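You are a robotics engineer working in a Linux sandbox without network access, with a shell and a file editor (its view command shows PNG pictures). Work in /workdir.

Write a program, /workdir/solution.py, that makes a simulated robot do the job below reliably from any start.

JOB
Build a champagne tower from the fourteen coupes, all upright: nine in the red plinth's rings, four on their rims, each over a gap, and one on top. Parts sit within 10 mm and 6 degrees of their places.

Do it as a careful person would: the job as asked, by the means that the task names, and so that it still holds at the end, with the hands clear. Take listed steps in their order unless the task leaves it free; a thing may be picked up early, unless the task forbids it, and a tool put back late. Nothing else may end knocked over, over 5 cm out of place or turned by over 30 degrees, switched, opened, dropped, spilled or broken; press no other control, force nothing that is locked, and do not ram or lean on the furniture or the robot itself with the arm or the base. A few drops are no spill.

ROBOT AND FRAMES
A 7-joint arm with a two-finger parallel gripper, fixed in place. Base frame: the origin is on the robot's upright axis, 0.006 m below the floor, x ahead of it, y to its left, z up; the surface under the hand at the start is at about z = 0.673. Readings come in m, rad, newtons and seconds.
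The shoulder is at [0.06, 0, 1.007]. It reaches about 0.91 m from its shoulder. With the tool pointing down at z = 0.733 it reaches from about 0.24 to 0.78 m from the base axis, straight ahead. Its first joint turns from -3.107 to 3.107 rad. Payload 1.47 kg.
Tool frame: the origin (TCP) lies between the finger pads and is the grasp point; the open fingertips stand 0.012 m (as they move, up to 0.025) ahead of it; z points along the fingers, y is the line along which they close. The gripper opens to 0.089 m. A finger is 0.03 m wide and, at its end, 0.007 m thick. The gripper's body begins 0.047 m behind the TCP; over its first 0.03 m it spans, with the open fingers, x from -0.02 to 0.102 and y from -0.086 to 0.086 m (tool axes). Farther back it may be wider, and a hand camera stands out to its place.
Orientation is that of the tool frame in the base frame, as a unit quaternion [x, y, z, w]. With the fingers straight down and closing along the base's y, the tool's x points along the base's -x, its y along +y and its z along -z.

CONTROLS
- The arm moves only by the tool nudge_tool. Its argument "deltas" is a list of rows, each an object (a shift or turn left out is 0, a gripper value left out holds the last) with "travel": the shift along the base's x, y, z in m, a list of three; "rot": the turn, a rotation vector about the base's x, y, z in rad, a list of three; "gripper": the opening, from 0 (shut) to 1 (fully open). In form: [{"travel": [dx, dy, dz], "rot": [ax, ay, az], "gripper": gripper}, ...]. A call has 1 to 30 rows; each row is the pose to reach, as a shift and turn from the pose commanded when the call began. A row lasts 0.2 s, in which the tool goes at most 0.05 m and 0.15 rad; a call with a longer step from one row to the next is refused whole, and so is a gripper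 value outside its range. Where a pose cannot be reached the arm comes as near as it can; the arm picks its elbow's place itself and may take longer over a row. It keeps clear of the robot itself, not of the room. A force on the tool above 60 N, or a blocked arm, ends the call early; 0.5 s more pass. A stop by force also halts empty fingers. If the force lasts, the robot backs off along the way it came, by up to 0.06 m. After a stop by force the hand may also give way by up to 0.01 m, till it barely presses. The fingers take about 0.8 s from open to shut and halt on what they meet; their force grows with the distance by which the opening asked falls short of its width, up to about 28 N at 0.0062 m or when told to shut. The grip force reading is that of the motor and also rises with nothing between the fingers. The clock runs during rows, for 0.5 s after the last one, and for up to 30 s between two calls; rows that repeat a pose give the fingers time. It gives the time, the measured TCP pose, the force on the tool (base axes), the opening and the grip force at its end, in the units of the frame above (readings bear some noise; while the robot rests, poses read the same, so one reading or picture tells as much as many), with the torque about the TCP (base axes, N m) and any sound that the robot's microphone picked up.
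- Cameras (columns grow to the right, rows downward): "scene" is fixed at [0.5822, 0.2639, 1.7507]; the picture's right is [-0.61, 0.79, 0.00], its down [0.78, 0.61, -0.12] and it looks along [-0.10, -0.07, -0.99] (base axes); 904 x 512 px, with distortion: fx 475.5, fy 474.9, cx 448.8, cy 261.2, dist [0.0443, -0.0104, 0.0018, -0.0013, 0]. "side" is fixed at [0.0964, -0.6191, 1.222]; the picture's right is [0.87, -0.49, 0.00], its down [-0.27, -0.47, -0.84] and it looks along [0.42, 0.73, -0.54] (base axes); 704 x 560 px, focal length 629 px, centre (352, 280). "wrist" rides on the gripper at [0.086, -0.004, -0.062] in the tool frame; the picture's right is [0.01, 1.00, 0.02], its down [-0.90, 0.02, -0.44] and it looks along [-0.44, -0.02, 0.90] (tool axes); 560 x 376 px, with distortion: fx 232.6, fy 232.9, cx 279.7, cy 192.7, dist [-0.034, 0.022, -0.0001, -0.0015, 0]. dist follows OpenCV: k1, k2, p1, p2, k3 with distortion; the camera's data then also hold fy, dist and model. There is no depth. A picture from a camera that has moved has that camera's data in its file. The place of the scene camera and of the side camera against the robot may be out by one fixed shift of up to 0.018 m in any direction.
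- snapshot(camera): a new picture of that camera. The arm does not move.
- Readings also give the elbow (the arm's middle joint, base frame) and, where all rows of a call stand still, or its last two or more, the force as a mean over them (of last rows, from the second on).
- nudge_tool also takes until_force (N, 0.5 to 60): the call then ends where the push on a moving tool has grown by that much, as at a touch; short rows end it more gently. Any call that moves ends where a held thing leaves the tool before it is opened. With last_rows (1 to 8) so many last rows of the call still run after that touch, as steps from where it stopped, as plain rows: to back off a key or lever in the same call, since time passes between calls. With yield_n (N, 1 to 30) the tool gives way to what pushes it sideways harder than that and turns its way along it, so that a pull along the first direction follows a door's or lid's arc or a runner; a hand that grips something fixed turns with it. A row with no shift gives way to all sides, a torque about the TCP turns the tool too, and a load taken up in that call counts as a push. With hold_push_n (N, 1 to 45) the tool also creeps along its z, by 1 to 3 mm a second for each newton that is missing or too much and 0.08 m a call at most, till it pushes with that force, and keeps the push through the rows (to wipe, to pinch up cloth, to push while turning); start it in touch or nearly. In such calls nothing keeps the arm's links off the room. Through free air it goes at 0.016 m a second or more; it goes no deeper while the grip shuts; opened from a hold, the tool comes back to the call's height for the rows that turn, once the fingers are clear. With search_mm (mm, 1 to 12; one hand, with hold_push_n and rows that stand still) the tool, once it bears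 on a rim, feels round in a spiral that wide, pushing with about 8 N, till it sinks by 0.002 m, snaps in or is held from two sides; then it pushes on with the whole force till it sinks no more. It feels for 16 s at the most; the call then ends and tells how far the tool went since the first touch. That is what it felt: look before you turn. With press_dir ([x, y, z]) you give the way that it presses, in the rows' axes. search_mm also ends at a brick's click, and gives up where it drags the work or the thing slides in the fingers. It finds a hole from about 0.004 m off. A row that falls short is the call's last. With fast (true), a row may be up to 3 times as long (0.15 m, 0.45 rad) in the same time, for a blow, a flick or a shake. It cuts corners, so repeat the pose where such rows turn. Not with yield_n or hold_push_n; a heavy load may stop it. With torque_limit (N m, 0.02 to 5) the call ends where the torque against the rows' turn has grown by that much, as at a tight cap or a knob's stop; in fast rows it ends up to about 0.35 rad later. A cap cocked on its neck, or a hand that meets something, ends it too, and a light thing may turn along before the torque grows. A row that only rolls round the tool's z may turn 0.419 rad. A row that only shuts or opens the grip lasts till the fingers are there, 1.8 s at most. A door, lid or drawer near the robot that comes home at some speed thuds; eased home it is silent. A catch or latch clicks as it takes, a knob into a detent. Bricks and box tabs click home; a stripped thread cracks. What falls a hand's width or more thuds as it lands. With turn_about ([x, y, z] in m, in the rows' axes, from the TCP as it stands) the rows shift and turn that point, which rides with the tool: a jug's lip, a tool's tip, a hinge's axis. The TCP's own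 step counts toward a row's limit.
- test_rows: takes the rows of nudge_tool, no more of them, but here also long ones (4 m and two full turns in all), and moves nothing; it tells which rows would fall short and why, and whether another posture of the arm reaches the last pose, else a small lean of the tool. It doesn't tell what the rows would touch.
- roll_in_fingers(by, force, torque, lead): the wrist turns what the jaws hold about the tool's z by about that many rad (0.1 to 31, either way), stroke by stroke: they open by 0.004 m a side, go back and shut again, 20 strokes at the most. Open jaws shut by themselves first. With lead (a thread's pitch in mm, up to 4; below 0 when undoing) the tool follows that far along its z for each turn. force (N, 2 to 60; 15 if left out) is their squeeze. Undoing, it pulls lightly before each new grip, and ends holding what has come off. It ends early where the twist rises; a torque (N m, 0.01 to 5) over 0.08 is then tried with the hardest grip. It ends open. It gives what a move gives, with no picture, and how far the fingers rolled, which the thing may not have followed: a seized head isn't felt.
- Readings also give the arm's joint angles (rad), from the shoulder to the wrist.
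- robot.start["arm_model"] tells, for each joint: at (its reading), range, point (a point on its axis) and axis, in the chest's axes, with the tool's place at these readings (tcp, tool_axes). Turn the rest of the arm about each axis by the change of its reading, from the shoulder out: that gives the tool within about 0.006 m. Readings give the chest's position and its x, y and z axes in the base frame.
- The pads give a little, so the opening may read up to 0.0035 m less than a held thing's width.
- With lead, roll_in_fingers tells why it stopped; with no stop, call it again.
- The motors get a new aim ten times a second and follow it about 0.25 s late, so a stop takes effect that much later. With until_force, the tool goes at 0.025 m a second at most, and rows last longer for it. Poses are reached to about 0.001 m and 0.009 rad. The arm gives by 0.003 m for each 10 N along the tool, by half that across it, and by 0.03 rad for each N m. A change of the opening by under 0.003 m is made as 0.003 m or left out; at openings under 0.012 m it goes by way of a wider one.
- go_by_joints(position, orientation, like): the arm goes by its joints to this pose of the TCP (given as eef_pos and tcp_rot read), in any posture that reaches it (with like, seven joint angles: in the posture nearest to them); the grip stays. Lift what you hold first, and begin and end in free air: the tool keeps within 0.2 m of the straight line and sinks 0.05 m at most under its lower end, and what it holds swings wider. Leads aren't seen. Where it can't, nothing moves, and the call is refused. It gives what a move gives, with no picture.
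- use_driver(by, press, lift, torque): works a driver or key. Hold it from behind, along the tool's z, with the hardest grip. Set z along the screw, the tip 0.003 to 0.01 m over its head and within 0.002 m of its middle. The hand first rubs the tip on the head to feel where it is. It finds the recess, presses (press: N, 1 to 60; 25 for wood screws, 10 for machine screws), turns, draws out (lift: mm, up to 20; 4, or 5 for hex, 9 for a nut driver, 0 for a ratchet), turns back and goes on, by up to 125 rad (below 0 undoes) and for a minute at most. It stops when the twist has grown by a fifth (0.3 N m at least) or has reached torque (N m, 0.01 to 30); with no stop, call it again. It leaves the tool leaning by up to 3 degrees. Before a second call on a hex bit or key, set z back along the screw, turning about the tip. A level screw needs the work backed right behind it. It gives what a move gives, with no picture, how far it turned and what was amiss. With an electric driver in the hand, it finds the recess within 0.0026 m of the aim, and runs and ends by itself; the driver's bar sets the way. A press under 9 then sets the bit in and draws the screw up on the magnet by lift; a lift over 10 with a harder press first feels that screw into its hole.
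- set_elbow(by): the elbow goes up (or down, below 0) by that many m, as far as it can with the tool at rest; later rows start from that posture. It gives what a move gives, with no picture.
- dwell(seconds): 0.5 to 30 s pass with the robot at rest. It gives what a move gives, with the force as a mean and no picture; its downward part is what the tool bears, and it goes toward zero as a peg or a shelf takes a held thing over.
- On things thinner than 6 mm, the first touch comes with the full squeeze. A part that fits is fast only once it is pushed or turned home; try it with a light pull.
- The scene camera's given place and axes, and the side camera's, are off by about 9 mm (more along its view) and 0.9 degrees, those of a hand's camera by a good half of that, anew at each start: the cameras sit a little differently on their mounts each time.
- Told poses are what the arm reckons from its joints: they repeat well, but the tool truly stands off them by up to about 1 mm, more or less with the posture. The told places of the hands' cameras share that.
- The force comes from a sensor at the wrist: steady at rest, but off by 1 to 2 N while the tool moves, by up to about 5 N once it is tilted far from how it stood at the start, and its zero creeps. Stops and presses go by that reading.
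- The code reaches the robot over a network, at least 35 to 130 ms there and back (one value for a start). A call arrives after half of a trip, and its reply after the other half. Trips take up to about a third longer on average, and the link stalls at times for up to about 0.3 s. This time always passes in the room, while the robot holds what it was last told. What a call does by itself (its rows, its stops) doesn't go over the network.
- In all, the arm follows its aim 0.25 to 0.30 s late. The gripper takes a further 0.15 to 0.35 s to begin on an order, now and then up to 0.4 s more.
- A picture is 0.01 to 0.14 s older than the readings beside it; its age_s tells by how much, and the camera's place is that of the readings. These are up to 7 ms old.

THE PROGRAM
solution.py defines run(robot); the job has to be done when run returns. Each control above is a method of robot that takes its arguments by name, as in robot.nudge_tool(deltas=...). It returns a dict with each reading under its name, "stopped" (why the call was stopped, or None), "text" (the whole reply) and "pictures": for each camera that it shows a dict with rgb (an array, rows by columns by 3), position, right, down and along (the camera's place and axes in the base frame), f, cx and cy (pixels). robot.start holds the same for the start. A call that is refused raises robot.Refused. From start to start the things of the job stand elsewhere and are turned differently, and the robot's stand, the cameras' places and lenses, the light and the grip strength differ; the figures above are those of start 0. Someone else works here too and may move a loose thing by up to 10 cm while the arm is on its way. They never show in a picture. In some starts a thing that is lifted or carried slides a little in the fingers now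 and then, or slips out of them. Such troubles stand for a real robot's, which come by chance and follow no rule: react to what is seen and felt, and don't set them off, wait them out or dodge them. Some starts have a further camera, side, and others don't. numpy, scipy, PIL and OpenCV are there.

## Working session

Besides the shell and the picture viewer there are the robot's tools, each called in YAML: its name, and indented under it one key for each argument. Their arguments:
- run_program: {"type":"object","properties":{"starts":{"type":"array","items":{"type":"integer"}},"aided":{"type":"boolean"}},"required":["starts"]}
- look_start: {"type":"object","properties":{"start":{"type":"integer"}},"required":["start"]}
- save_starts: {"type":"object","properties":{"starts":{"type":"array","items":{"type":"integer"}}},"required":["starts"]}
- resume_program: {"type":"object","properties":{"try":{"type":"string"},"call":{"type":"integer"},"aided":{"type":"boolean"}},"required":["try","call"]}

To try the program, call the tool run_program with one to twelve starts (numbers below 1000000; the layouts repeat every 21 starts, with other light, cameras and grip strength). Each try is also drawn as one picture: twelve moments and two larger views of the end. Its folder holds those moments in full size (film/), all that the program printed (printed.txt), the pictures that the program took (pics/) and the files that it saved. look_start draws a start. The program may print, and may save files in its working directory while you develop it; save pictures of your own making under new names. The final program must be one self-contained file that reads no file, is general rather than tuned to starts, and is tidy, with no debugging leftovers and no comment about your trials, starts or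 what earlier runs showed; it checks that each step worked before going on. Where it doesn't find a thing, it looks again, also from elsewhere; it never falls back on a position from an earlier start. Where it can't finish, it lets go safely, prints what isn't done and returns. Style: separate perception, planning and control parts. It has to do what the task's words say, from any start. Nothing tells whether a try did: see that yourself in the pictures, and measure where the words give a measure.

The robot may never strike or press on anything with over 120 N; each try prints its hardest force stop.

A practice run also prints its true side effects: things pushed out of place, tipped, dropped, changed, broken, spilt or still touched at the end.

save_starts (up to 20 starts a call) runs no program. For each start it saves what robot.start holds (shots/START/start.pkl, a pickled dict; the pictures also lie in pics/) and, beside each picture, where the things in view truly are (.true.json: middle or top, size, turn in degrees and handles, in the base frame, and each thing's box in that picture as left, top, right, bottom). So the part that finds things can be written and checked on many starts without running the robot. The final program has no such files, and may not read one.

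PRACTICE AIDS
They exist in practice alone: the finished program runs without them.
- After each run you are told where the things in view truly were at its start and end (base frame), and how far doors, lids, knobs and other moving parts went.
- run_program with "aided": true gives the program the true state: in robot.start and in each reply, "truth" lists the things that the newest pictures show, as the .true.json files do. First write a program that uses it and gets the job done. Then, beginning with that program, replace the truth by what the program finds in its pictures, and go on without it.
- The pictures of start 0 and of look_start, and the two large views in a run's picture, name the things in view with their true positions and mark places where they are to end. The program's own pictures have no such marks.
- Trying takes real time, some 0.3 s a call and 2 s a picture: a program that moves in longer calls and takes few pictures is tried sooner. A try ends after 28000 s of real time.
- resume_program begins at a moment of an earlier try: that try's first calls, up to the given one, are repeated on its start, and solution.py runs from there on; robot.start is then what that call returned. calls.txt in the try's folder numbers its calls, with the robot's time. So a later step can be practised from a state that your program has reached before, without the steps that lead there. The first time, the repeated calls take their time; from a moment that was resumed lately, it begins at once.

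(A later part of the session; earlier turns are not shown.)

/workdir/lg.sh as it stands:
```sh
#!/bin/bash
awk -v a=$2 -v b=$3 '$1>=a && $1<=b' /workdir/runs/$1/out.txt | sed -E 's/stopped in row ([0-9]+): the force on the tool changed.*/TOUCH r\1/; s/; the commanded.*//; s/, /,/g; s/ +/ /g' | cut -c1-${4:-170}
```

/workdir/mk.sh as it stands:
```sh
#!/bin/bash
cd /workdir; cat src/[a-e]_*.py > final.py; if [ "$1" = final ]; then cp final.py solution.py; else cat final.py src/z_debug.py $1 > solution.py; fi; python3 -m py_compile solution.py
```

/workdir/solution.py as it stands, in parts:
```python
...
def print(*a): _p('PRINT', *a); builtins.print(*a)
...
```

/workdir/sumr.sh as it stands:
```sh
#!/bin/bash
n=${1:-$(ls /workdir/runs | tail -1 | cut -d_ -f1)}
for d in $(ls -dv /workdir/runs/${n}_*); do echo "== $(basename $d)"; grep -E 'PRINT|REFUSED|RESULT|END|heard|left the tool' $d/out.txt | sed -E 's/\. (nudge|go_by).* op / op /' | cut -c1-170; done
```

```bash
cd /workdir && ./sumr.sh 034; grep -E 'CHOOSE' runs/034_start113/out.txt | cut -c1-150; n=$(grep -E 'CHOOSE.*short 0.[1-9]' runs/034_start113/out.txt | head -1 | awk '{print $1}'); ./lg.sh 034_start113 $n $((n+22)); echo; n=$(grep -E 'CHOOSE 13' runs/034_start113/out.txt | head -1 | awk '{print $1}'); ./lg.sh 034_start113 $((n+1)) 900 | grep -v ' \. '
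```

```text
== 034_start113
 710 1082.9 PRINT The tower stands.
 710 1082.9 END real 1049
 710 1082.9 RESULT 14 H 0.0925/0.0920 off [1, 2, 3, 4, 2, 2, 2, 2, 3, 2, 3, 2, 1, 7] tilt 0
  87  201.1 CHOOSE 0 [677.7, 408.8, 883.9] lean 30 side -1 short 0.00 tw 0 cost 0.49
 121  258.8 CHOOSE 1 [422.3, 627.5, 883.9] lean 30 side -1 short 0.00 tw 0 cost 0.45
 155  309.6 CHOOSE 2 [563.2, 772.5, 883.9] lean 56 side 1 short 0.50 tw 10 cost 1.67
 215  388.6 CHOOSE 2 [421.7, 626.6, 883.9] lean 15 side 1 short 0.00 tw 40 cost 0.57
 255  456.2 CHOOSE 3 [530.9, 490.0, 883.9] lean 0 side 1 short 0.00 tw 70 cost 0.29
 293  509.6 CHOOSE 4 [383.8, 487.5, 883.9] lean 0 side -1 short 0.00 tw 10 cost 0.02
 331  562.4 CHOOSE 5 [258.9, 194.9, 883.9] lean 0 side 1 short 0.00 tw 0 cost 0.00
 365  611.2 CHOOSE 6 [312.5, 578.0, 883.9] lean 0 side -1 short 0.00 tw -30 cost 0.02
 402  665.8 CHOOSE 7 [272.1, 465.4, 883.9] lean 0 side 1 short 0.00 tw 0 cost 0.00
 440  719.5 CHOOSE 8 [443.2, 63.2, 883.9] lean 0 side -1 short 0.00 tw 0 cost 0.00
 497  792.1 CHOOSE 9 [340.8, 91.2, 883.9] lean 0 side -1 short 0.00 tw 0 cost 0.00
 529  839.0 CHOOSE 10 [574.9, 32.5, 883.9] lean 0 side -1 short 0.00 tw 20 cost 0.01
 564  887.7 CHOOSE 11 [324.5, -42.3, 883.9] lean 0 side 1 short 0.00 tw 0 cost 0.00
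 599  936.5 CHOOSE 12 [552.8, -72.1, 883.9] lean 0 side -1 short 0.00 tw 0 cost 0.00
 652 1005.8 CHOOSE 13 [450.6, -70.9, 883.9] lean 0 side 1 short 0.00 tw 0 cost 0.00
 155 309.6 stand 1 0.015 [-0.3,-0.6,0.0] sup 0.57 true-est [-0.0,-0.8,0.9] tilt 0
 155 309.6 stand 1 0.015 [16.8,9.3,0.0] sup 0.15 true-est [-17.1,-10.7,-49.4] tilt 0
 155 309.6 CHOOSE 2 [563.2,772.5,883.9] lean 56 side 1 short 0.50 tw 10 cost 1.67
 156 311.1 . nudge [0.5521,0.2587,0.9605] F [-0.6,0.3,-0.5] op 0.0343 q [0.6,0.0,-0.1,2.2,0.2,0.5,-0.2] 
 157 314.3 . go_by [0.522,0.7611,0.9392] F [-0.4,0.2,-0.4] op 0.0343 q [1.0,1.3,0.2,0.6,0.0,0.3,-0.3] 
 159 315.4 stand 1 0.012 [1.2,0.3,0.0] sup 0.57 true-est [-0.4,0.2,1.4] tilt 0
 159 315.4 found 1 [0.57,0.07,0.07,0.06,0.05,0.05]
 160 318.3 . nudge 3.0 [0.5234,0.761,0.8978] F [-0.4,0.3,-0.9] op 0.0343 q [1.0,1.3,0.2,0.6,0.0,0.2,-0.3] 
 161 319.8 . nudge [0.5232,0.7611,0.8988] F [-0.6,0.6,1.6] op 0.0055 q [1.0,1.3,0.2,0.6,0.0,0.2,-0.3] 
 162 321.4 . nudge [0.5236,0.7614,0.9127] F [-0.5,0.1,-1.0] op 0.0055 q [1.0,1.3,0.2,0.6,0.0,0.3,-0.3] 
 163 321.4 held moved [-0.8,2.3,3.4] turned 6.0 tilt 6.0 sup 0.58 true-est [0.5,0.3,0.3] tilt 6
 164 323.7 . nudge [0.5181,0.7529,1.0202] F [-0.5,0.3,-1.0] op 0.0055 q [1.0,1.1,0.2,0.7,0.0,0.4,-0.3] 
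 165 324.7 . nudge [0.5185,0.753,1.0404] F [-0.2,0.0,-0.9] op 0.0055 q [1.0,1.1,0.1,0.6,0.0,0.4,-0.3] 
 166 327.2 . go_by [0.398,0.6555,1.0398] F [-0.5,0.1,-0.8] op 0.0055 q [1.4,0.5,-0.3,1.5,-0.8,0.5,1.3] 
 167 328.2 . nudge [0.3981,0.6561,1.0205] F [-0.5,0.4,-0.8] op 0.0055 q [1.4,0.5,-0.3,1.5,-0.9,0.5,1.3] 
 168 328.2 found 1 [0.43,0.14,0.09,0.08,0.06,0.05]
 169 335.1 . nudge 2.5 [0.3983,0.6557,0.9115] F [-0.6,0.2,-0.9] op 0.0055 q [1.5,0.7,-0.4,1.6,-1.1,0.3,1.6] 
 170 338.7 . nudge 2.5 [0.3978,0.6556,0.8994] F [-0.4,0.6,0.3] op 0.0055 q [1.5,0.7,-0.4,1.6,-1.1,0.3,1.7] TOUCH r16
 171 340.3 . nudge [0.3979,0.6556,0.8994] F [-0.3,0.3,-0.3] op 0.0341 q [1.5,0.7,-0.4,1.6,-1.1,0.3,1.7] 
 173 343.5 . nudge [0.398,0.6554,0.9602] F [-0.6,0.1,-0.7] op 0.0341 q [1.4,0.6,-0.3,1.6,-1.0,0.4,1.5] 
 174 346.1 . go_by [0.4512,0.2612,1.0429] F [-0.4,0.0,-0.4] op 0.0341 q [0.7,-0.0,-0.1,1.9,-0.0,1.3,2.0] 
 177 349.0 . go_by [0.4781,0.2707,1.0427] F [-0.5,0.0,-0.3] op 0.0341 q [0.7,0.1,-0.1,1.7,0.0,1.3,1.2] 

 656 1014.4 stand 1 0.012 [0.3,0.9,0.0] sup 0.55 true-est [0.1,-1.0,1.4] tilt 0
 656 1014.4 found 1 [0.55,0.17,0.1,0.07,0.07,0.07]
 660 1021.0 held moved [1.5,1.3,-0.0] turned 0.8 tilt 0.4 sup 0.64 true-est [-0.0,-0.2,0.8] tilt 0
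 665 1028.0 held moved [0.5,-0.6,-1.0] turned 0.9 tilt 0.9 sup 0.55 true-est [-0.1,0.2,0.5] tilt 0
 665 1028.0 plinth 1 [-2.0,82.8] sup 0.16 here 0.15 [452.0,376.8,806.8] 0.7 [[0.454,0.294,1.0]]
 683 1055.7 TOUCH True sank 5.1 [-0.07,-0.08,2.0,2.55]
 684 1055.7 held moved [-0.1,0.4,0.1] turned 0.5 tilt 0.9 sup 0.56 true-est [0.3,0.2,1.1] tilt 1
 684 1055.7 plinth 1 [-1.6,83.2] sup 0.16 here 0.16 [452.4,377.2,806.8] 0.9 [[0.454,0.294,1.0]]
 687 1059.5 stand 1 0.015 [4.5,3.3,0.0] sup 0.25 true-est [0.5,2.7,6.9] tilt 2
 687 1059.5 stand 1 0.015 [4.5,7.8,0.0] sup 0.32 true-est [0.5,-1.8,-1.1] tilt 2
 690 1063.0 stand 1 0.015 [3.3,6.3,0.0] sup 0.49 true-est [-0.3,-0.3,-0.1] tilt 0
 690 1063.0 stand 1 0.015 [4.2,9.6,0.0] sup 0.21 true-est [-1.2,-3.6,-8.1] tilt 0
 692 1064.8 stand 1 0.015 [3.0,6.0,0.0] sup 0.46 true-est [-0.0,-0.0,-0.1] tilt 0
 692 1064.8 stand 1 0.015 [-15.0,-10.8,0.0] sup 0.11 true-est [18.0,16.8,-46.2] tilt 0
 710 1082.9 plinth 6 [0.0,0.4] sup 0.11 here 0.11 [454.0,294.4,806.8] 0.7 [[0.454,0.294,1.0]]
 710 1082.9 stand 6 0.02 [3.0,6.0,0.0] sup 0.46 true-est [-0.0,-0.0,-0.1] tilt 0
 710 1082.9 stand 6 0.02 [0.3,-1.5,0.0] sup 0.24 true-est [0.2,0.6,0.4] tilt 0
 710 1082.9 stand 6 0.02 [0.3,-1.2,0.0] sup 0.27 true-est [-0.1,0.6,0.4] tilt 0
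 710 1082.9 stand 6 0.02 [0.9,2.4,0.0] sup 0.31 true-est [-0.1,0.1,0.4] tilt 0
 710 1082.9 stand 6 0.02 [0.6,-1.2,0.0] sup 0.33 true-est [-0.1,0.0,0.4] tilt 0
 710 1082.9 stand 6 0.02 [0.0,-1.5,0.0] sup 0.24 true-est [1.1,0.8,0.9] tilt 0
 710 1082.9 stand 6 0.02 [1.2,-1.2,0.0] sup 0.10 true-est [-1.5,-0.2,0.9] tilt 0
 710 1082.9 stand 6 0.02 [0.0,0.3,0.0] sup 0.24 true-est [0.3,0.6,0.9] tilt 0
 710 1082.9 stand 6 0.02 [0.3,-1.5,0.0] sup 0.15 true-est [1.1,0.2,0.9] tilt 0
 710 1082.9 stand 6 0.02 [0.3,-2.4,0.0] sup 0.13 true-est [0.7,0.4,0.9] tilt 0
 710 1082.9 stand 6 0.02 [0.6,-2.4,0.0] sup 0.18 true-est [0.0,-0.3,0.9] tilt 0
 710 1082.9 stand 6 0.02 [-0.6,-0.9,0.0] sup 0.29 true-est [0.3,0.9,0.9] tilt 0
 710 1082.9 stand 6 0.02 [-0.6,-0.3,0.0] sup 0.15 true-est [-0.1,0.6,0.9] tilt 0
 710 1082.9 stand 6 0.02 [0.0,0.0,0.0] sup 0.31 true-est [0.9,0.7,0.9] tilt 0
 710 1082.9 PRINT The tower stands.
 710 1082.9 END real 1049
 710 1082.9 RESULT 14 H 0.0925/0.0920 off [1,2,3,4,2,2,2,2,3,2,3,2,1,7] tilt 0
```

```bash
cd /workdir && ./mk.sh final && cp solution.py solution_v6.py && rm -rf src_v6 && cp -r src src_v6 && awk 'length>120' solution.py; python3 -m pyflakes solution.py 2>&1 | head; python3 - <<'E'
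import ast, re
s = open('/workdir/solution.py').read(); t = ast.parse(s)
for n in ast.walk(t):
    if isinstance(n, (ast.FunctionDef, ast.ClassDef)) and len(re.findall(r'\b%s\b' % n.name, s)) < 2: print('unused', n.name)
for n in t.body:
    if isinstance(n, ast.Assign) and len(re.findall(r'\b%s\b' % n.targets[0].id, s)) < 2: print('unused', n.targets[0].id)
print(len(s.splitlines()), 'lines;', re.findall(r'truth|open\(|pickle|TODO|debug', s))
E
```

```text
python3.13: No module named pyflakes
unused run
unused __matmul__
1476 lines; []
```

run_program:
  starts: [124,125,126,127,128,129,130,131,132,133,134,135]

```text
start 124: the program ran to its end; ended at 976 s after 668 calls; force stops 0; side effects: none; picture: runs/035_start124/film.png
truly, at the start (base frame, m): red plinth middle [0.431, 0.109, 0.856], turned -47.0 degrees; champagne coupe middle [0.093, 0.234, 0.902], turned -39.0 degrees; champagne coupe middle [0.528, -0.144, 0.902], turned -154.0 degrees; champagne coupe middle [0.521, 0.408, 0.902], turned 139.0 degrees; champagne coupe middle [0.884, -0.064, 0.902], turned -81.0 degrees; champagne coupe middle [0.186, 0.174, 0.902], turned 46.0 degrees; champagne coupe middle [0.685, 0.0, 0.902], turned 129.0 degrees; champagne coupe middle [0.258, 0.316, 0.902], turned -153.0 degrees; champagne coupe middle [0.58, -0.275, 0.902], turned -141.0 degrees; champagne coupe middle [0.192, 0.526, 0.902], turned -53.0 degrees; champagne coupe middle [0.694, -0.188, 0.902], turned 130.0 degrees; champagne coupe middle [0.351, 0.46, 0.902], turned -169.0 degrees; champagne coupe middle [0.681, 0.216, 0.902], turned -170.0 degrees; champagne coupe middle [0.024, 0.409, 0.902], turned 140.0 degrees; champagne coupe middle [0.779, -0.265, 0.902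], turned 94.0 degrees
truly, at the end (base frame, m): red plinth middle [0.431, 0.109, 0.856], turned -47.0 degrees; champagne coupe middle [0.433, 0.173, 1.031], turned -94.0 degrees; champagne coupe middle [0.362, 0.044, 0.92], turned -118.0 degrees; champagne coupe middle [0.431, 0.109, 0.92], turned 44.0 degrees; champagne coupe middle [0.563, 0.104, 0.92], turned -71.0 degrees; champagne coupe middle [0.367, 0.176, 0.92], turned 64.0 degrees; champagne coupe middle [0.495, 0.038, 0.92], turned -138.0 degrees; champagne coupe middle [0.429, 0.042, 1.031], turned 154.0 degrees; champagne coupe middle [0.497, 0.106, 1.031], turned -139.0 degrees; champagne coupe middle [0.366, 0.11, 1.031], turned -108.0 degrees; champagne coupe middle [0.425, -0.024, 0.92], turned -178.0 degrees; champagne coupe middle [0.299, 0.113, 0.92], turned 160.0 degrees; champagne coupe middle [0.437, 0.24, 0.92], turned -174.0 degrees; champagne coupe middle [0.432, 0.108, 1.141], turned 60.0 degrees; champagne coupe middle [0.499, 0.171, 0.92], turned 137.0 degrees
The tower stands.

start 125: the program ran to its end; ended at 993 s after 700 calls; force stops 0; side effects: none; picture: runs/035_start125/film.png
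truly, at the start (base frame, m): red plinth middle [0.451, 0.15, 0.678], turned 0.0 degrees; champagne coupe middle [0.361, 0.368, 0.716], turned -105.0 degrees; champagne coupe middle [0.333, -0.12, 0.716], turned -159.0 degrees; champagne coupe middle [0.669, 0.264, 0.716], turned 175.0 degrees; champagne coupe middle [0.442, -0.069, 0.716], turned -89.0 degrees; champagne coupe middle [0.485, 0.387, 0.716], turned -91.0 degrees; champagne coupe middle [0.639, -0.014, 0.716], turned 143.0 degrees; champagne coupe middle [0.486, 0.511, 0.716], turned 107.0 degrees; champagne coupe middle [0.325, -0.219, 0.716], turned 43.0 degrees; champagne coupe middle [0.341, 0.506, 0.716], turned -34.0 degrees; champagne coupe middle [0.58, -0.138, 0.716], turned -78.0 degrees; champagne coupe middle [0.689, 0.448, 0.716], turned -132.0 degrees; champagne coupe middle [0.697, 0.138, 0.716], turned -149.0 degrees; champagne coupe middle [0.347, 0.674, 0.716], turned 1.0 degrees; champagne coupe middle [0.458, -0.259, 0.716], turned 145.0 degrees
truly, at the end (base frame, m): red plinth middle [0.451, 0.15, 0.678], turned 0.0 degrees; champagne coupe middle [0.372, 0.149, 0.731], turned -132.0 degrees; champagne coupe middle [0.412, 0.11, 0.821], turned -75.0 degrees; champagne coupe middle [0.533, 0.149, 0.731], turned -143.0 degrees; champagne coupe middle [0.372, 0.069, 0.731], turned -68.0 degrees; champagne coupe middle [0.453, 0.149, 0.731], turned -114.0 degrees; champagne coupe middle [0.452, 0.069, 0.731], turned 153.0 degrees; champagne coupe middle [0.372, 0.23, 0.731], turned 40.0 degrees; champagne coupe middle [0.452, 0.15, 0.912], turned 100.0 degrees; champagne coupe middle [0.492, 0.11, 0.821], turned -82.0 degrees; champagne coupe middle [0.493, 0.188, 0.821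], turned -41.0 degrees; champagne coupe middle [0.532, 0.229, 0.731], turned -147.0 degrees; champagne coupe middle [0.532, 0.07, 0.731], turned -116.0 degrees; champagne coupe middle [0.452, 0.23, 0.731], turned -122.0 degrees; champagne coupe middle [0.412, 0.19, 0.821], turned -151.0 degrees
Looking again: a coupe is not where it was.
The tower stands.

start 126: the program ran to its end; ended at 1042 s after 721 calls; force stops 0; side effects: none; picture: runs/035_start126/film.png
truly, at the start (base frame, m): red plinth middle [0.541, 0.144, 0.681], turned -68.0 degrees; champagne coupe middle [0.367, 0.434, 0.721], turned 71.0 degrees; champagne coupe middle [0.333, -0.001, 0.721], turned 6.0 degrees; champagne coupe middle [0.663, 0.522, 0.721], turned 85.0 degrees; champagne coupe middle [0.348, -0.276, 0.721], turned 10.0 degrees; champagne coupe middle [0.562, 0.392, 0.721], turned 117.0 degrees; champagne coupe middle [0.554, -0.035, 0.721], turned -92.0 degrees; champagne coupe middle [0.411, 0.567, 0.721], turned -172.0 degrees; champagne coupe middle [0.343, -0.139, 0.721], turned -160.0 degrees; champagne coupe middle [0.351, 0.294, 0.721], turned 108.0 degrees; champagne coupe middle [0.442, -0.121, 0.721], turned 21.0 degrees; champagne coupe middle [0.696, 0.356, 0.721], turned 76.0 degrees; champagne coupe middle [0.765, -0.005, 0.721], turned 167.0 degrees; champagne coupe middle [0.537, 0.538, 0.721], turned 163.0 degrees; champagne coupe middle [0.468, -0.291, 0.721], turned -67.0 degrees
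truly, at the end (base frame, m): red plinth middle [0.541, 0.144, 0.681], turned -68.0 degrees; champagne coupe middle [0.561, 0.194, 0.831], turned 39.0 degrees; champagne coupe middle [0.502, 0.049, 0.736], turned 41.0 degrees; champagne coupe middle [0.635, 0.106, 0.736], turned 56.0 degrees; champagne coupe middle [0.493, 0.165, 0.831], turned 74.0 degrees; champagne coupe middle [0.512, 0.214, 0.736], turned 49.0 degrees; champagne coupe middle [0.541, 0.146, 0.736], turned -20.0 degrees; champagne coupe middle [0.444, 0.185, 0.736], turned 106.0 degrees; champagne coupe middle [0.54, 0.144, 0.926], turned -113.0 degrees; champagne coupe middle [0.473, 0.117, 0.736], turned 80.0 degrees; champagne coupe middle [0.589, 0.126, 0.831], turned 51.0 degrees; champagne coupe middle [0.609, 0.174, 0.736], turned -24.0 degrees; champagne coupe middle [0.581, 0.242, 0.736], turned 103.0 degrees; champagne coupe middle [0.57, 0.077, 0.736], turned 126.0 degrees; champagne coupe middle [0.521, 0.097, 0.831], turned -19.0 degrees
Looking again: another coupe has come to stand in the way.
The tower stands.

start 127: the program ran to its end; ended at 1001 s after 682 calls; force stops 0; side effects: none; picture: runs/035_start127/film.png
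truly, at the start (base frame, m): red plinth middle [0.373, 0.244, 0.874], turned 124.0 degrees; champagne coupe middle [0.124, 0.305, 0.921], turned 170.0 degrees; champagne coupe middle [0.695, -0.051, 0.921], turned 3.0 degrees; champagne coupe middle [0.211, 0.422, 0.921], turned 32.0 degrees; champagne coupe middle [0.551, 0.083, 0.921], turned -71.0 degrees; champagne coupe middle [0.357, 0.516, 0.921], turned 153.0 degrees; champagne coupe middle [0.595, 0.422, 0.921], turned -99.0 degrees; champagne coupe middle [0.078, 0.434, 0.921], turned 40.0 degrees; champagne coupe middle [0.471, -0.059, 0.921], turned 43.0 degrees; champagne coupe middle [0.215, 0.673, 0.921], turned 110.0 degrees; champagne coupe middle [0.597, -0.084, 0.921], turned -132.0 degrees; champagne coupe middle [-0.066, 0.503, 0.921], turned 1.0 degrees; champagne coupe middle [0.77, 0.086, 0.921], turned 5.0 degrees; champagne coupe middle [0.008, 0.592, 0.921], turned -47.0 degrees; champagne coupe middle [0.685, 0.161, 0.921], turned 82.0 degrees
truly, at the end (base frame, m): red plinth middle [0.373, 0.244, 0.874], turned 124.0 degrees; champagne coupe middle [0.302, 0.196, 0.94], turned -178.0 degrees; champagne coupe middle [0.352, 0.125, 0.94], turned 14.0 degrees; champagne coupe middle [0.253, 0.268, 0.94], turned 17.0 degrees; champagne coupe middle [0.374, 0.244, 0.94], turned -100.0 degrees; champagne coupe middle [0.444, 0.293, 0.94], turned 111.0 degrees; champagne coupe middle [0.396, 0.365, 0.94], turned -83.0 degrees; champagne coupe middle [0.373, 0.245, 1.166], turned 2.0 degrees; champagne coupe middle [0.313, 0.256, 1.053], turned 97.0 degrees; champagne coupe middle [0.325, 0.316, 0.94], turned 83.0 degrees; champagne coupe middle [0.385, 0.304, 1.053], turned -89.0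 degrees; champagne coupe middle [0.362, 0.184, 1.053], turned -72.0 degrees; champagne coupe middle [0.493, 0.222, 0.94], turned 45.0 degrees; champagne coupe middle [0.434, 0.233, 1.053], turned -129.0 degrees; champagne coupe middle [0.423, 0.173, 0.94], turned 112.0 degrees
Looking again: a coupe is not where it was.
The tower stands.

start 128: the program ran to its end; ended at 931 s after 649 calls; force stops 0; side effects: none; picture: runs/035_start128/film.png
truly, at the start (base frame, m): red plinth middle [0.529, 0.39, 0.62], turned 114.0 degrees; champagne coupe middle [0.103, 0.337, 0.656], turned -119.0 degrees; champagne coupe middle [0.369, 0.098, 0.656], turned -122.0 degrees; champagne coupe middle [0.204, 0.385, 0.656], turned 34.0 degrees; champagne coupe middle [0.478, 0.147, 0.656], turned -33.0 degrees; champagne coupe middle [0.318, 0.452, 0.656], turned -16.0 degrees; champagne coupe middle [0.478, 0.003, 0.656], turned 95.0 degrees; champagne coupe middle [0.218, 0.244, 0.656], turned 173.0 degrees; champagne coupe middle [0.569, -0.093, 0.656], turned -176.0 degrees; champagne coupe middle [0.405, 0.61, 0.656], turned -47.0 degrees; champagne coupe middle [0.554, 0.096, 0.656], turned -51.0 degrees; champagne coupe middle [0.122, 0.637, 0.656], turned -34.0 degrees; champagne coupe middle [0.636, 0.147, 0.656], turned 71.0 degrees; champagne coupe middle [0.135, 0.5, 0.656], turned -127.0 degrees; champagne coupe middle [0.411, 0.242, 0.656], turned 151.0 degrees
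truly, at the end (base frame, m): red plinth middle [0.529, 0.39, 0.62], turned 114.0 degrees; champagne coupe middle [0.512, 0.343, 0.758], turned -166.0 degrees; champagne coupe middle [0.53, 0.39, 0.846], turned -98.0 degrees; champagne coupe middle [0.576, 0.373, 0.758], turned -29.0 degrees; champagne coupe middle [0.53, 0.39, 0.671], turned -7.0 degrees; champagne coupe middle [0.624, 0.353, 0.671], turned -95.0 degrees; champagne coupe middle [0.547, 0.437, 0.758], turned -172.0 degrees; champagne coupe middle [0.483, 0.408, 0.758], turned 161.0 degrees; champagne coupe middle [0.466, 0.361, 0.671], turned -125.0 degrees; champagne coupe middle [0.565, 0.484, 0.671], turned -63.0 degrees; champagne coupe middle [0.435, 0.426, 0.671], turned -12.0 degrees; champagne coupe middle [0.559, 0.325, 0.671], turned -45.0 degrees; champagne coupe middle [0.5, 0.456, 0.671], turned 133.0 degrees; champagne coupe middle [0.494, 0.295, 0.671], turned -175.0 degrees; champagne coupe middle [0.594, 0.419, 0.671], turned -140.0 degrees
The tower stands.

start 129: the program ran to its end; ended at 972 s after 653 calls; force stops 0; side effects: none; picture: runs/035_start129/film.png
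truly, at the start (base frame, m): red plinth middle [0.659, 0.19, 0.699], turned 79.0 degrees; champagne coupe middle [0.396, 0.72, 0.74], turned 22.0 degrees; champagne coupe middle [0.441, 0.131, 0.74], turned -107.0 degrees; champagne coupe middle [0.722, 0.46, 0.74], turned -40.0 degrees; champagne coupe middle [0.428, -0.163, 0.74], turned 99.0 degrees; champagne coupe middle [0.593, 0.649, 0.74], turned -157.0 degrees; champagne coupe middle [0.606, -0.245, 0.74], turned -116.0 degrees; champagne coupe middle [0.4, 0.295, 0.74], turned -39.0 degrees; champagne coupe middle [0.403, -0.061, 0.74], turned -70.0 degrees; champagne coupe middle [0.471, 0.572, 0.74], turned 79.0 degrees; champagne coupe middle [0.524, -0.042, 0.74], turned -99.0 degrees; champagne coupe middle [0.565, 0.441, 0.74], turned -86.0 degrees; champagne coupe middle [0.645, -0.067, 0.74], turned -7.0 degrees; champagne coupe middle [0.356, 0.549, 0.74], turned -70.0 degrees; champagne coupe middle [0.473, -0.32, 0.74], turned 22.0 degrees
truly, at the end (base frame, m): red plinth middle [0.659, 0.19, 0.699], turned 79.0 degrees; champagne coupe middle [0.677, 0.279, 0.756], turned -19.0 degrees; champagne coupe middle [0.589, 0.296, 0.756], turned -97.0 degrees; champagne coupe middle [0.764, 0.261, 0.756], turned -54.0 degrees; champagne coupe middle [0.607, 0.155, 0.854], turned 137.0 degrees; champagne coupe middle [0.749, 0.172, 0.756], turned 162.0 degrees; champagne coupe middle [0.695, 0.137, 0.854], turned -19.0 degrees; champagne coupe middle [0.554, 0.119, 0.756], turned -67.0 degrees; champagne coupe middle [0.659, 0.19, 0.951], turned -2.0 degrees; champagne coupe middle [0.73, 0.086, 0.756], turned 3.0 degrees; champagne coupe middle [0.572, 0.207, 0.756], turned -72.0 degrees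; champagne coupe middle [0.659, 0.19, 0.756], turned -81.0 degrees; champagne coupe middle [0.643, 0.102, 0.756], turned 9.0 degrees; champagne coupe middle [0.712, 0.225, 0.854], turned -63.0 degrees; champagne coupe middle [0.624, 0.243, 0.854], turned 105.0 degrees
The tower stands.

start 130: the program ran to its end; ended at 970 s after 690 calls; force stops 0; side effects: none; picture: runs/035_start130/film.png
truly, at the start (base frame, m): red plinth middle [0.473, 0.257, 0.784], turned -79.0 degrees; champagne coupe middle [0.241, 0.379, 0.829], turned -170.0 degrees; champagne coupe middle [0.497, -0.219, 0.829], turned -39.0 degrees; champagne coupe middle [0.364, 0.462, 0.829], turned -51.0 degrees; champagne coupe middle [0.44, 0.063, 0.829], turned -122.0 degrees; champagne coupe middle [0.673, 0.414, 0.829], turned -129.0 degrees; champagne coupe middle [0.677, 0.203, 0.829], turned 139.0 degrees; champagne coupe middle [0.298, 0.6, 0.829], turned -19.0 degrees; champagne coupe middle [0.325, 0.044, 0.829], turned -165.0 degrees; champagne coupe middle [0.429, 0.602, 0.829], turned 166.0 degrees; champagne coupe middle [0.582, 0.086, 0.829], turned 73.0 degrees; champagne coupe middle [0.639, 0.533, 0.829], turned 17.0 degrees; champagne coupe middle [0.68, 0.043, 0.829], turned 84.0 degrees; champagne coupe middle [0.488, 0.713, 0.829], turned 146.0 degrees; champagne coupe middle [0.334, -0.119, 0.829], turned -165.0 degrees
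truly, at the end (base frame, m): red plinth middle [0.473, 0.257, 0.784], turned -79.0 degrees; champagne coupe middle [0.518, 0.227, 0.955], turned 161.0 degrees; champagne coupe middle [0.443, 0.212, 0.955], turned 17.0 degrees; champagne coupe middle [0.383, 0.317, 0.847], turned -61.0 degrees; champagne coupe middle [0.399, 0.242, 0.847], turned -106.0 degrees; champagne coupe middle [0.561, 0.197, 0.847], turned -143.0 degrees; champagne coupe middle [0.474, 0.258, 0.847], turned -158.0 degrees; champagne coupe middle [0.428, 0.286, 0.955], turned -109.0 degrees; champagne coupe middle [0.502, 0.301, 0.955], turned -140.0 degrees; champagne coupe middle [0.458, 0.333, 0.847], turned 60.0 degrees; champagne coupe middle [0.487, 0.182, 0.847], turned 85.0 degrees; champagne coupe middle [0.548, 0.27, 0.847], turned 29.0 degrees; champagne coupe middle [0.412, 0.167, 0.847], turned 137.0 degrees; champagne coupe middle [0.533, 0.348, 0.847], turned 118.0 degrees; champagne coupe middle [0.472, 0.256, 1.064], turned -110.0 degrees
The tower stands.

start 131: the program ran to its end; ended at 805 s after 565 calls; force stops 0; side effects: none; picture: runs/035_start131/film.png
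truly, at the start (base frame, m): red plinth middle [0.609, 0.253, 0.832], turned 98.0 degrees; champagne coupe middle [0.431, 0.562, 0.877], turned -109.0 degrees; champagne coupe middle [0.365, 0.084, 0.877], turned 165.0 degrees; champagne coupe middle [0.384, 0.379, 0.877], turned 136.0 degrees; champagne coupe middle [0.691, 0.036, 0.877], turned 110.0 degrees; champagne coupe middle [0.588, 0.483, 0.877], turned -162.0 degrees; champagne coupe middle [0.583, -0.003, 0.877], turned -68.0 degrees; champagne coupe middle [0.274, 0.261, 0.877], turned 89.0 degrees; champagne coupe middle [0.313, -0.133, 0.877], turned 22.0 degrees; champagne coupe middle [0.254, 0.596, 0.877], turned 18.0 degrees; champagne coupe middle [0.446, -0.148, 0.877], turned 78.0 degrees; champagne coupe middle [0.578, 0.602, 0.877], turned -77.0 degrees; champagne coupe middle [0.728, -0.119, 0.877], turned -167.0 degrees; champagne coupe middle [0.31, 0.724, 0.877], turned -87.0 degrees; champagne coupe middle [0.362, -0.332, 0.877], turned 83.0 degrees
truly, at the end (base frame, m): red plinth middle [0.609, 0.253, 0.832], turned 98.0 degrees; champagne coupe middle [0.622, 0.164, 0.895], turned -121.0 degrees; champagne coupe middle [0.61, 0.252, 1.108], turned -165.0 degrees; champagne coupe middle [0.521, 0.24, 0.895], turned 153.0 degrees; champagne coupe middle [0.598, 0.341, 0.895], turned 139.0 degrees; champagne coupe middle [0.71, 0.176, 0.895], turned 180.0 degrees; champagne coupe middle [0.509, 0.328, 0.895], turned -31.0 degrees; champagne coupe middle [0.572, 0.203, 1.001], turned 150.0 degrees; champagne coupe middle [0.659, 0.214, 1.001], turned 27.0 degrees; champagne coupe middle [0.533, 0.153, 0.895], turned 24.0 degrees; champagne coupe middle [0.559, 0.29, 1.001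], turned 140.0 degrees; champagne coupe middle [0.685, 0.353, 0.895], turned -96.0 degrees; champagne coupe middle [0.609, 0.253, 0.895], turned -90.0 degrees; champagne coupe middle [0.697, 0.265, 0.895], turned -134.0 degrees; champagne coupe middle [0.647, 0.302, 1.001], turned 179.0 degrees
The tower stands.

start 132: the program ran to its end; ended at 952 s after 665 calls; force stops 0; side effects: none; picture: runs/035_start132/film.png
truly, at the start (base frame, m): red plinth middle [0.507, 0.171, 0.71], turned -87.0 degrees; champagne coupe middle [0.287, 0.072, 0.75], turned 67.0 degrees; champagne coupe middle [0.351, -0.053, 0.75], turned 61.0 degrees; champagne coupe middle [0.438, 0.4, 0.75], turned -147.0 degrees; champagne coupe middle [0.464, -0.104, 0.75], turned -93.0 degrees; champagne coupe middle [0.696, 0.327, 0.75], turned -12.0 degrees; champagne coupe middle [0.704, 0.062, 0.75], turned -149.0 degrees; champagne coupe middle [0.333, 0.349, 0.75], turned -30.0 degrees; champagne coupe middle [0.35, -0.178, 0.75], turned 66.0 degrees; champagne coupe middle [0.424, 0.527, 0.75], turned -100.0 degrees; champagne coupe middle [0.515, -0.304, 0.75], turned -164.0 degrees; champagne coupe middle [0.641, 0.429, 0.75], turned -122.0 degrees; champagne coupe middle [0.61, -0.125, 0.75], turned 125.0 degrees; champagne coupe middle [0.378, 0.681, 0.75], turned 16.0 degrees; champagne coupe middle [0.39, -0.315, 0.75], turned -175.0 degrees
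truly, at the end (base frame, m): red plinth middle [0.507, 0.171, 0.71], turned -87.0 degrees; champagne coupe middle [0.511, 0.087, 0.765], turned -12.0 degrees; champagne coupe middle [0.551, 0.131, 0.86], turned 86.0 degrees; champagne coupe middle [0.507, 0.17, 0.765], turned -174.0 degrees; champagne coupe middle [0.546, 0.215, 0.86], turned -53.0 degrees; champagne coupe middle [0.585, 0.26, 0.765], turned -101.0 degrees; champagne coupe middle [0.502, 0.254, 0.765], turned -87.0 degrees; champagne coupe middle [0.418, 0.251, 0.765], turned -45.0 degrees; champagne coupe middle [0.506, 0.171, 0.954], turned 120.0 degrees; champagne coupe middle [0.423, 0.166, 0.765], turned -101.0 degrees; champagne coupe middle [0.462, 0.212, 0.86], turned -101.0 degrees; champagne coupe middle [0.59, 0.175, 0.765], turned -51.0 degrees; champagne coupe middle [0.428, 0.082, 0.765], turned 150.0 degrees; champagne coupe middle [0.595, 0.091, 0.765], turned 49.0 degrees; champagne coupe middle [0.467, 0.127, 0.86], turned -114.0 degrees
The tower stands.

start 133: the program ran to its end; ended at 987 s after 701 calls; force stops 0; side effects: none; picture: runs/035_start133/film.png
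truly, at the start (base frame, m): red plinth middle [0.474, 0.386, 0.824], turned -143.0 degrees; champagne coupe middle [0.137, 0.403, 0.867], turned -179.0 degrees; champagne coupe middle [0.415, 0.017, 0.867], turned -134.0 degrees; champagne coupe middle [0.354, 0.195, 0.867], turned -89.0 degrees; champagne coupe middle [0.244, 0.283, 0.867], turned -117.0 degrees; champagne coupe middle [0.215, 0.471, 0.867], turned -178.0 degrees; champagne coupe middle [0.715, 0.195, 0.867], turned 167.0 degrees; champagne coupe middle [0.097, 0.566, 0.867], turned 130.0 degrees; champagne coupe middle [0.543, -0.19, 0.867], turned -43.0 degrees; champagne coupe middle [0.142, 0.744, 0.867], turned -158.0 degrees; champagne coupe middle [0.571, 0.108, 0.867], turned 56.0 degrees; champagne coupe middle [0.195, 0.661, 0.867], turned -41.0 degrees; champagne coupe middle [0.719, 0.009, 0.867], turned 111.0 degrees; champagne coupe middle [0.018, 0.653, 0.867], turned 44.0 degrees; champagne coupe middle [0.656, -0.144, 0.867], turned -70.0 degrees
truly, at the end (base frame, m): red plinth middle [0.474, 0.386, 0.824], turned -143.0 degrees; champagne coupe middle [0.465, 0.327, 0.988], turned 100.0 degrees; champagne coupe middle [0.473, 0.385, 1.092], turned -4.0 degrees; champagne coupe middle [0.592, 0.369, 0.885], turned 3.0 degrees; champagne coupe middle [0.473, 0.386, 0.885], turned -133.0 degrees; champagne coupe middle [0.525, 0.318, 0.885], turned 142.0 degrees; champagne coupe middle [0.541, 0.436, 0.885], turned -129.0 degrees; champagne coupe middle [0.532, 0.378, 0.988], turned 61.0 degrees; champagne coupe middle [0.414, 0.394, 0.988], turned 77.0 degrees; champagne coupe middle [0.49, 0.504, 0.885], turned 162.0 degrees; champagne coupe middle [0.457, 0.268,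 0.885], turned 75.0 degrees; champagne coupe middle [0.423, 0.454, 0.885], turned -145.0 degrees; champagne coupe middle [0.355, 0.404, 0.885], turned 80.0 degrees; champagne coupe middle [0.406, 0.335, 0.885], turned 82.0 degrees; champagne coupe middle [0.481, 0.445, 0.988], turned 8.0 degrees
The tower stands.

start 134: the program ran to its end; ended at 918 s after 642 calls; force stops 0; side effects: none; picture: runs/035_start134/film.png
truly, at the start (base frame, m): red plinth middle [0.454, 0.294, 0.8], turned 1.0 degrees; champagne coupe middle [0.273, 0.466, 0.839], turned 142.0 degrees; champagne coupe middle [0.259, 0.195, 0.839], turned 159.0 degrees; champagne coupe middle [0.385, 0.488, 0.839], turned 1.0 degrees; champagne coupe middle [0.444, 0.063, 0.839], turned -82.0 degrees; champagne coupe middle [0.678, 0.409, 0.839], turned 69.0 degrees; champagne coupe middle [0.575, 0.033, 0.839], turned 19.0 degrees; champagne coupe middle [0.314, 0.579, 0.839], turned -86.0 degrees; champagne coupe middle [0.341, 0.092, 0.839], turned -133.0 degrees; champagne coupe middle [0.423, 0.628, 0.839], turned -92.0 degrees; champagne coupe middle [0.325, -0.042, 0.839], turned 105.0 degrees; champagne coupe middle [0.586, 0.703, 0.839], turned 16.0 degrees; champagne coupe middle [0.451, -0.071, 0.839], turned 76.0 degrees; champagne coupe middle [0.532, 0.49, 0.839], turned 159.0 degrees; champagne coupe middle [0.553, -0.072, 0.839], turned 66.0 degrees
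truly, at the end (base frame, m): red plinth middle [0.454, 0.294, 0.8], turned 1.0 degrees; champagne coupe middle [0.37, 0.294, 0.854], turned 142.0 degrees; champagne coupe middle [0.369, 0.379, 0.854], turned 168.0 degrees; champagne coupe middle [0.455, 0.295, 0.854], turned -6.0 degrees; champagne coupe middle [0.374, 0.209, 0.854], turned -58.0 degrees; champagne coupe middle [0.54, 0.295, 0.854], turned 65.0 degrees; champagne coupe middle [0.499, 0.253, 0.946], turned 25.0 degrees; champagne coupe middle [0.459, 0.208, 0.854], turned -97.0 degrees; champagne coupe middle [0.499, 0.337, 0.946], turned -116.0 degrees; champagne coupe middle [0.455, 0.38, 0.854], turned -144.0 degrees; champagne coupe middle [0.412, 0.336, 0.946], turned 159.0 degrees; champagne coupe middle [0.54, 0.38, 0.854], turned -18.0 degrees; champagne coupe middle [0.456, 0.294, 1.038], turned 125.0 degrees; champagne coupe middle [0.54, 0.212, 0.854], turned 118.0 degrees; champagne coupe middle [0.415, 0.251, 0.946], turned 109.0 degrees
The tower stands.

start 135: the program ran to its end; ended at 877 s after 610 calls; force stops 0; side effects: none; picture: runs/035_start135/film.png
truly, at the start (base frame, m): red plinth middle [0.502, 0.137, 0.767], turned -86.0 degrees; champagne coupe middle [0.424, 0.421, 0.805], turned -151.0 degrees; champagne coupe middle [0.287, -0.189, 0.805], turned -50.0 degrees; champagne coupe middle [0.285, 0.305, 0.805], turned 113.0 degrees; champagne coupe middle [0.326, -0.098, 0.805], turned -75.0 degrees; champagne coupe middle [0.758, 0.355, 0.805], turned -85.0 degrees; champagne coupe middle [0.584, -0.063, 0.805], turned -29.0 degrees; champagne coupe middle [0.35, 0.555, 0.805], turned 138.0 degrees; champagne coupe middle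 [0.268, 0.094, 0.805], turned 141.0 degrees; champagne coupe middle [0.561, 0.384, 0.805], turned -165.0 degrees; champagne coupe middle [0.719, 0.098, 0.805], turned -159.0 degrees; champagne coupe middle [0.599, 0.633, 0.805], turned 36.0 degrees; champagne coupe middle [0.648, -0.246, 0.805], turned 47.0 degrees; champagne coupe middle [0.562, 0.509, 0.805], turned -27.0 degrees; champagne coupe middle [0.49, -0.307, 0.805], turned -101.0 degrees
truly, at the end (base frame, m): red plinth middle [0.502, 0.137, 0.767], turned -86.0 degrees; champagne coupe middle [0.413, 0.131, 0.82], turned 178.0 degrees; champagne coupe middle [0.502, 0.137, 1.003], turned 6.0 degrees; champagne coupe middle [0.544, 0.185, 0.911], turned 82.0 degrees; champagne coupe middle [0.459, 0.089, 0.911], turned 8.0 degrees; champagne coupe middle [0.588, 0.232, 0.82], turned -86.0 degrees; champagne coupe middle [0.508, 0.047, 0.82], turned -18.0 degrees; champagne coupe middle [0.55, 0.095, 0.911], turned 104.0 degrees; champagne coupe middle [0.407, 0.222, 0.82], turned -170.0 degrees; champagne coupe middle [0.503, 0.136, 0.82], turned -137.0 degrees; champagne coupe middle [0.498, 0.226, 0.82], turned -101.0 degrees; champagne coupe middle [0.592, 0.144, 0.82], turned -1.0 degrees; champagne coupe middle [0.418, 0.042, 0.82], turned 107.0 degrees; champagne coupe middle [0.598, 0.052, 0.82], turned 21.0 degrees; champagne coupe middle [0.455, 0.18, 0.911], turned -40.0 degrees
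The tower stands.
```

save_starts:
  starts: [124,125,126,127,128,129,130,131,132,133,134,135]

```text
shots/124: start.pkl, pics/000_scene.true.json, pics/000_wrist.true.json, pics/000_side.true.json
shots/125: start.pkl, pics/000_scene.true.json, pics/000_wrist.true.json, pics/000_side.true.json
shots/126: start.pkl, pics/000_scene.true.json, pics/000_wrist.true.json, pics/000_side.true.json
shots/127: start.pkl, pics/000_scene.true.json, pics/000_wrist.true.json, pics/000_side.true.json
shots/128: start.pkl, pics/000_scene.true.json, pics/000_wrist.true.json, pics/000_side.true.json
shots/129: start.pkl, pics/000_scene.true.json, pics/000_wrist.true.json, pics/000_side.true.json
shots/130: start.pkl, pics/000_scene.true.json, pics/000_wrist.true.json, pics/000_side.true.json
shots/131: start.pkl, pics/000_scene.true.json, pics/000_wrist.true.json, pics/000_side.true.json
shots/132: start.pkl, pics/000_scene.true.json, pics/000_wrist.true.json, pics/000_side.true.json
shots/133: start.pkl, pics/000_scene.true.json, pics/000_wrist.true.json, pics/000_side.true.json
shots/134: start.pkl, pics/000_scene.true.json, pics/000_wrist.true.json, pics/000_side.true.json
shots/135: start.pkl, pics/000_scene.true.json, pics/000_wrist.true.json, pics/000_side.true.json
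```

```bash
cd /workdir && python3 exp/verify.py <<'E'
124|431 109 856 -47|433 173 1031,362 44 920,431 109 920,563 104 920,367 176 920,495 38 920,429 42 1031,497 106 1031,366 110 1031,425 -24 920,299 113 920,437 240 920,432 108 1141,499 171 920
125|451 150 678 0|372 149 731,412 110 821,533 149 731,372 69 731,453 149 731,452 69 731,372 230 731,452 150 912,492 110 821,493 188 821,532 229 731,532 70 731,452 230 731,412 190 821
126|541 144 681 -68|561 194 831,502 49 736,635 106 736,493 165 831,512 214 736,541 146 736,444 185 736,540 144 926,473 117 736,589 126 831,609 174 736,581 242 736,570 77 736,521 97 831
127|373 244 874 124|302 196 940,352 125 940,253 268 940,374 244 940,444 293 940,396 365 940,373 245 1166,313 256 1053,325 316 940,385 304 1053,362 184 1053,493 222 940,434 233 1053,423 173 940
128|529 390 620 114|512 343 758,530 390 846,576 373 758,530 390 671,624 353 671,547 437 758,483 408 758,466 361 671,565 484 671,435 426 671,559 325 671,500 456 671,494 295 671,594 419 671
129|659 190 699 79|677 279 756,589 296 756,764 261 756,607 155 854,749 172 756,695 137 854,554 119 756,659 190 951,730 86 756,572 207 756,659 190 756,643 102 756,712 225 854,624 243 854
130|473 257 784 -79|518 227 955,443 212 955,383 317 847,399 242 847,561 197 847,474 258 847,428 286 955,502 301 955,458 333 847,487 182 847,548 270 847,412 167 847,533 348 847,472 256 1064
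131|609 253 832 98|622 164 895,610 252 1108,521 240 895,598 341 895,710 176 895,509 328 895,572 203 1001,659 214 1001,533 153 895,559 290 1001,685 353 895,609 253 895,697 265 895,647 302 1001
132|507 171 710 -87|511 87 765,551 131 860,507 170 765,546 215 860,585 260 765,502 254 765,418 251 765,506 171 954,423 166 765,462 212 860,590 175 765,428 82 765,595 91 765,467 127 860
133|474 386 824 -143|465 327 988,473 385 1092,592 369 885,473 386 885,525 318 885,541 436 885,532 378 988,414 394 988,490 504 885,457 268 885,423 454 885,355 404 885,406 335 885,481 445 988
134|454 294 800 1|370 294 854,369 379 854,455 295 854,374 209 854,540 295 854,499 253 946,459 208 854,499 337 946,455 380 854,412 336 946,540 380 854,456 294 1038,540 212 854,415 251 946
135|502 137 767 -86|413 131 820,502 137 1003,544 185 911,459 89 911,588 232 820,508 47 820,550 95 911,407 222 820,503 136 820,498 226 820,592 144 820,418 42 820,598 52 820,455 180 911
E
python3 - <<'E'
import cv2, numpy as np
ims = []
for s in range(124, 136):
    im = cv2.imread(f'/workdir/runs/035_start{s}/film.png')[600:1000]
    im = cv2.resize(im, (640, 200), interpolation=cv2.INTER_AREA); cv2.putText(im, str(s), (4, 22), 0, 0.7, (0, 255, 0), 2); ims.append(im)
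cv2.imwrite('/tmp/ends.png', np.vstack([np.hstack(ims[i:i + 3]) for i in range(0, 12, 3)]))
E
cmp solution.py solution_v6.py && cmp solution.py runs/035_start124/solution.py && echo same
```

```text
124 worst 3.5 mm height error max 1.0 [1 1 1 2 0 1 3 4 1 2 2 2 1 2]
125 worst 3.1 mm height error max 1.0 [2 1 1 2 2 1 2 3 2 1 1 2 3 1]
126 worst 3.4 mm height error max 0.5 [3 3 3 1 2 3 1 2 2 1 3 1 2 1]
127 worst 2.8 mm height error max 0.0 [2 2 2 1 1 1 3 1 2 2 1 1 1 1]
128 worst 2.6 mm height error max 1.0 [3 2 2 1 1 1 1 2 1 1 1 1 0 1]
129 worst 3.7 mm height error max 1.5 [2 2 2 4 0 1 2 3 3 2 2 2 2 2]
130 worst 3.4 mm height error max 1.5 [2 3 3 1 2 2 3 2 1 2 2 2 2 2]
131 worst 3.7 mm height error max 0.5 [4 3 2 2 0 2 2 2 2 2 1 1 1 2]
132 worst 3.5 mm height error max 1.0 [4 1 3 2 1 1 3 2 3 3 1 2 2 1]
133 worst 2.5 mm height error max 0.5 [1 1 1 1 1 1 2 1 1 1 1 2 1 2]
134 worst 5.1 mm height error max 0.5 [2 2 4 5 2 4 2 3 5 2 1 3 4 2]
135 worst 4.6 mm height error max 1.0 [4 3 5 1 1 3 3 2 4 2 2 2 2 1]
same
```

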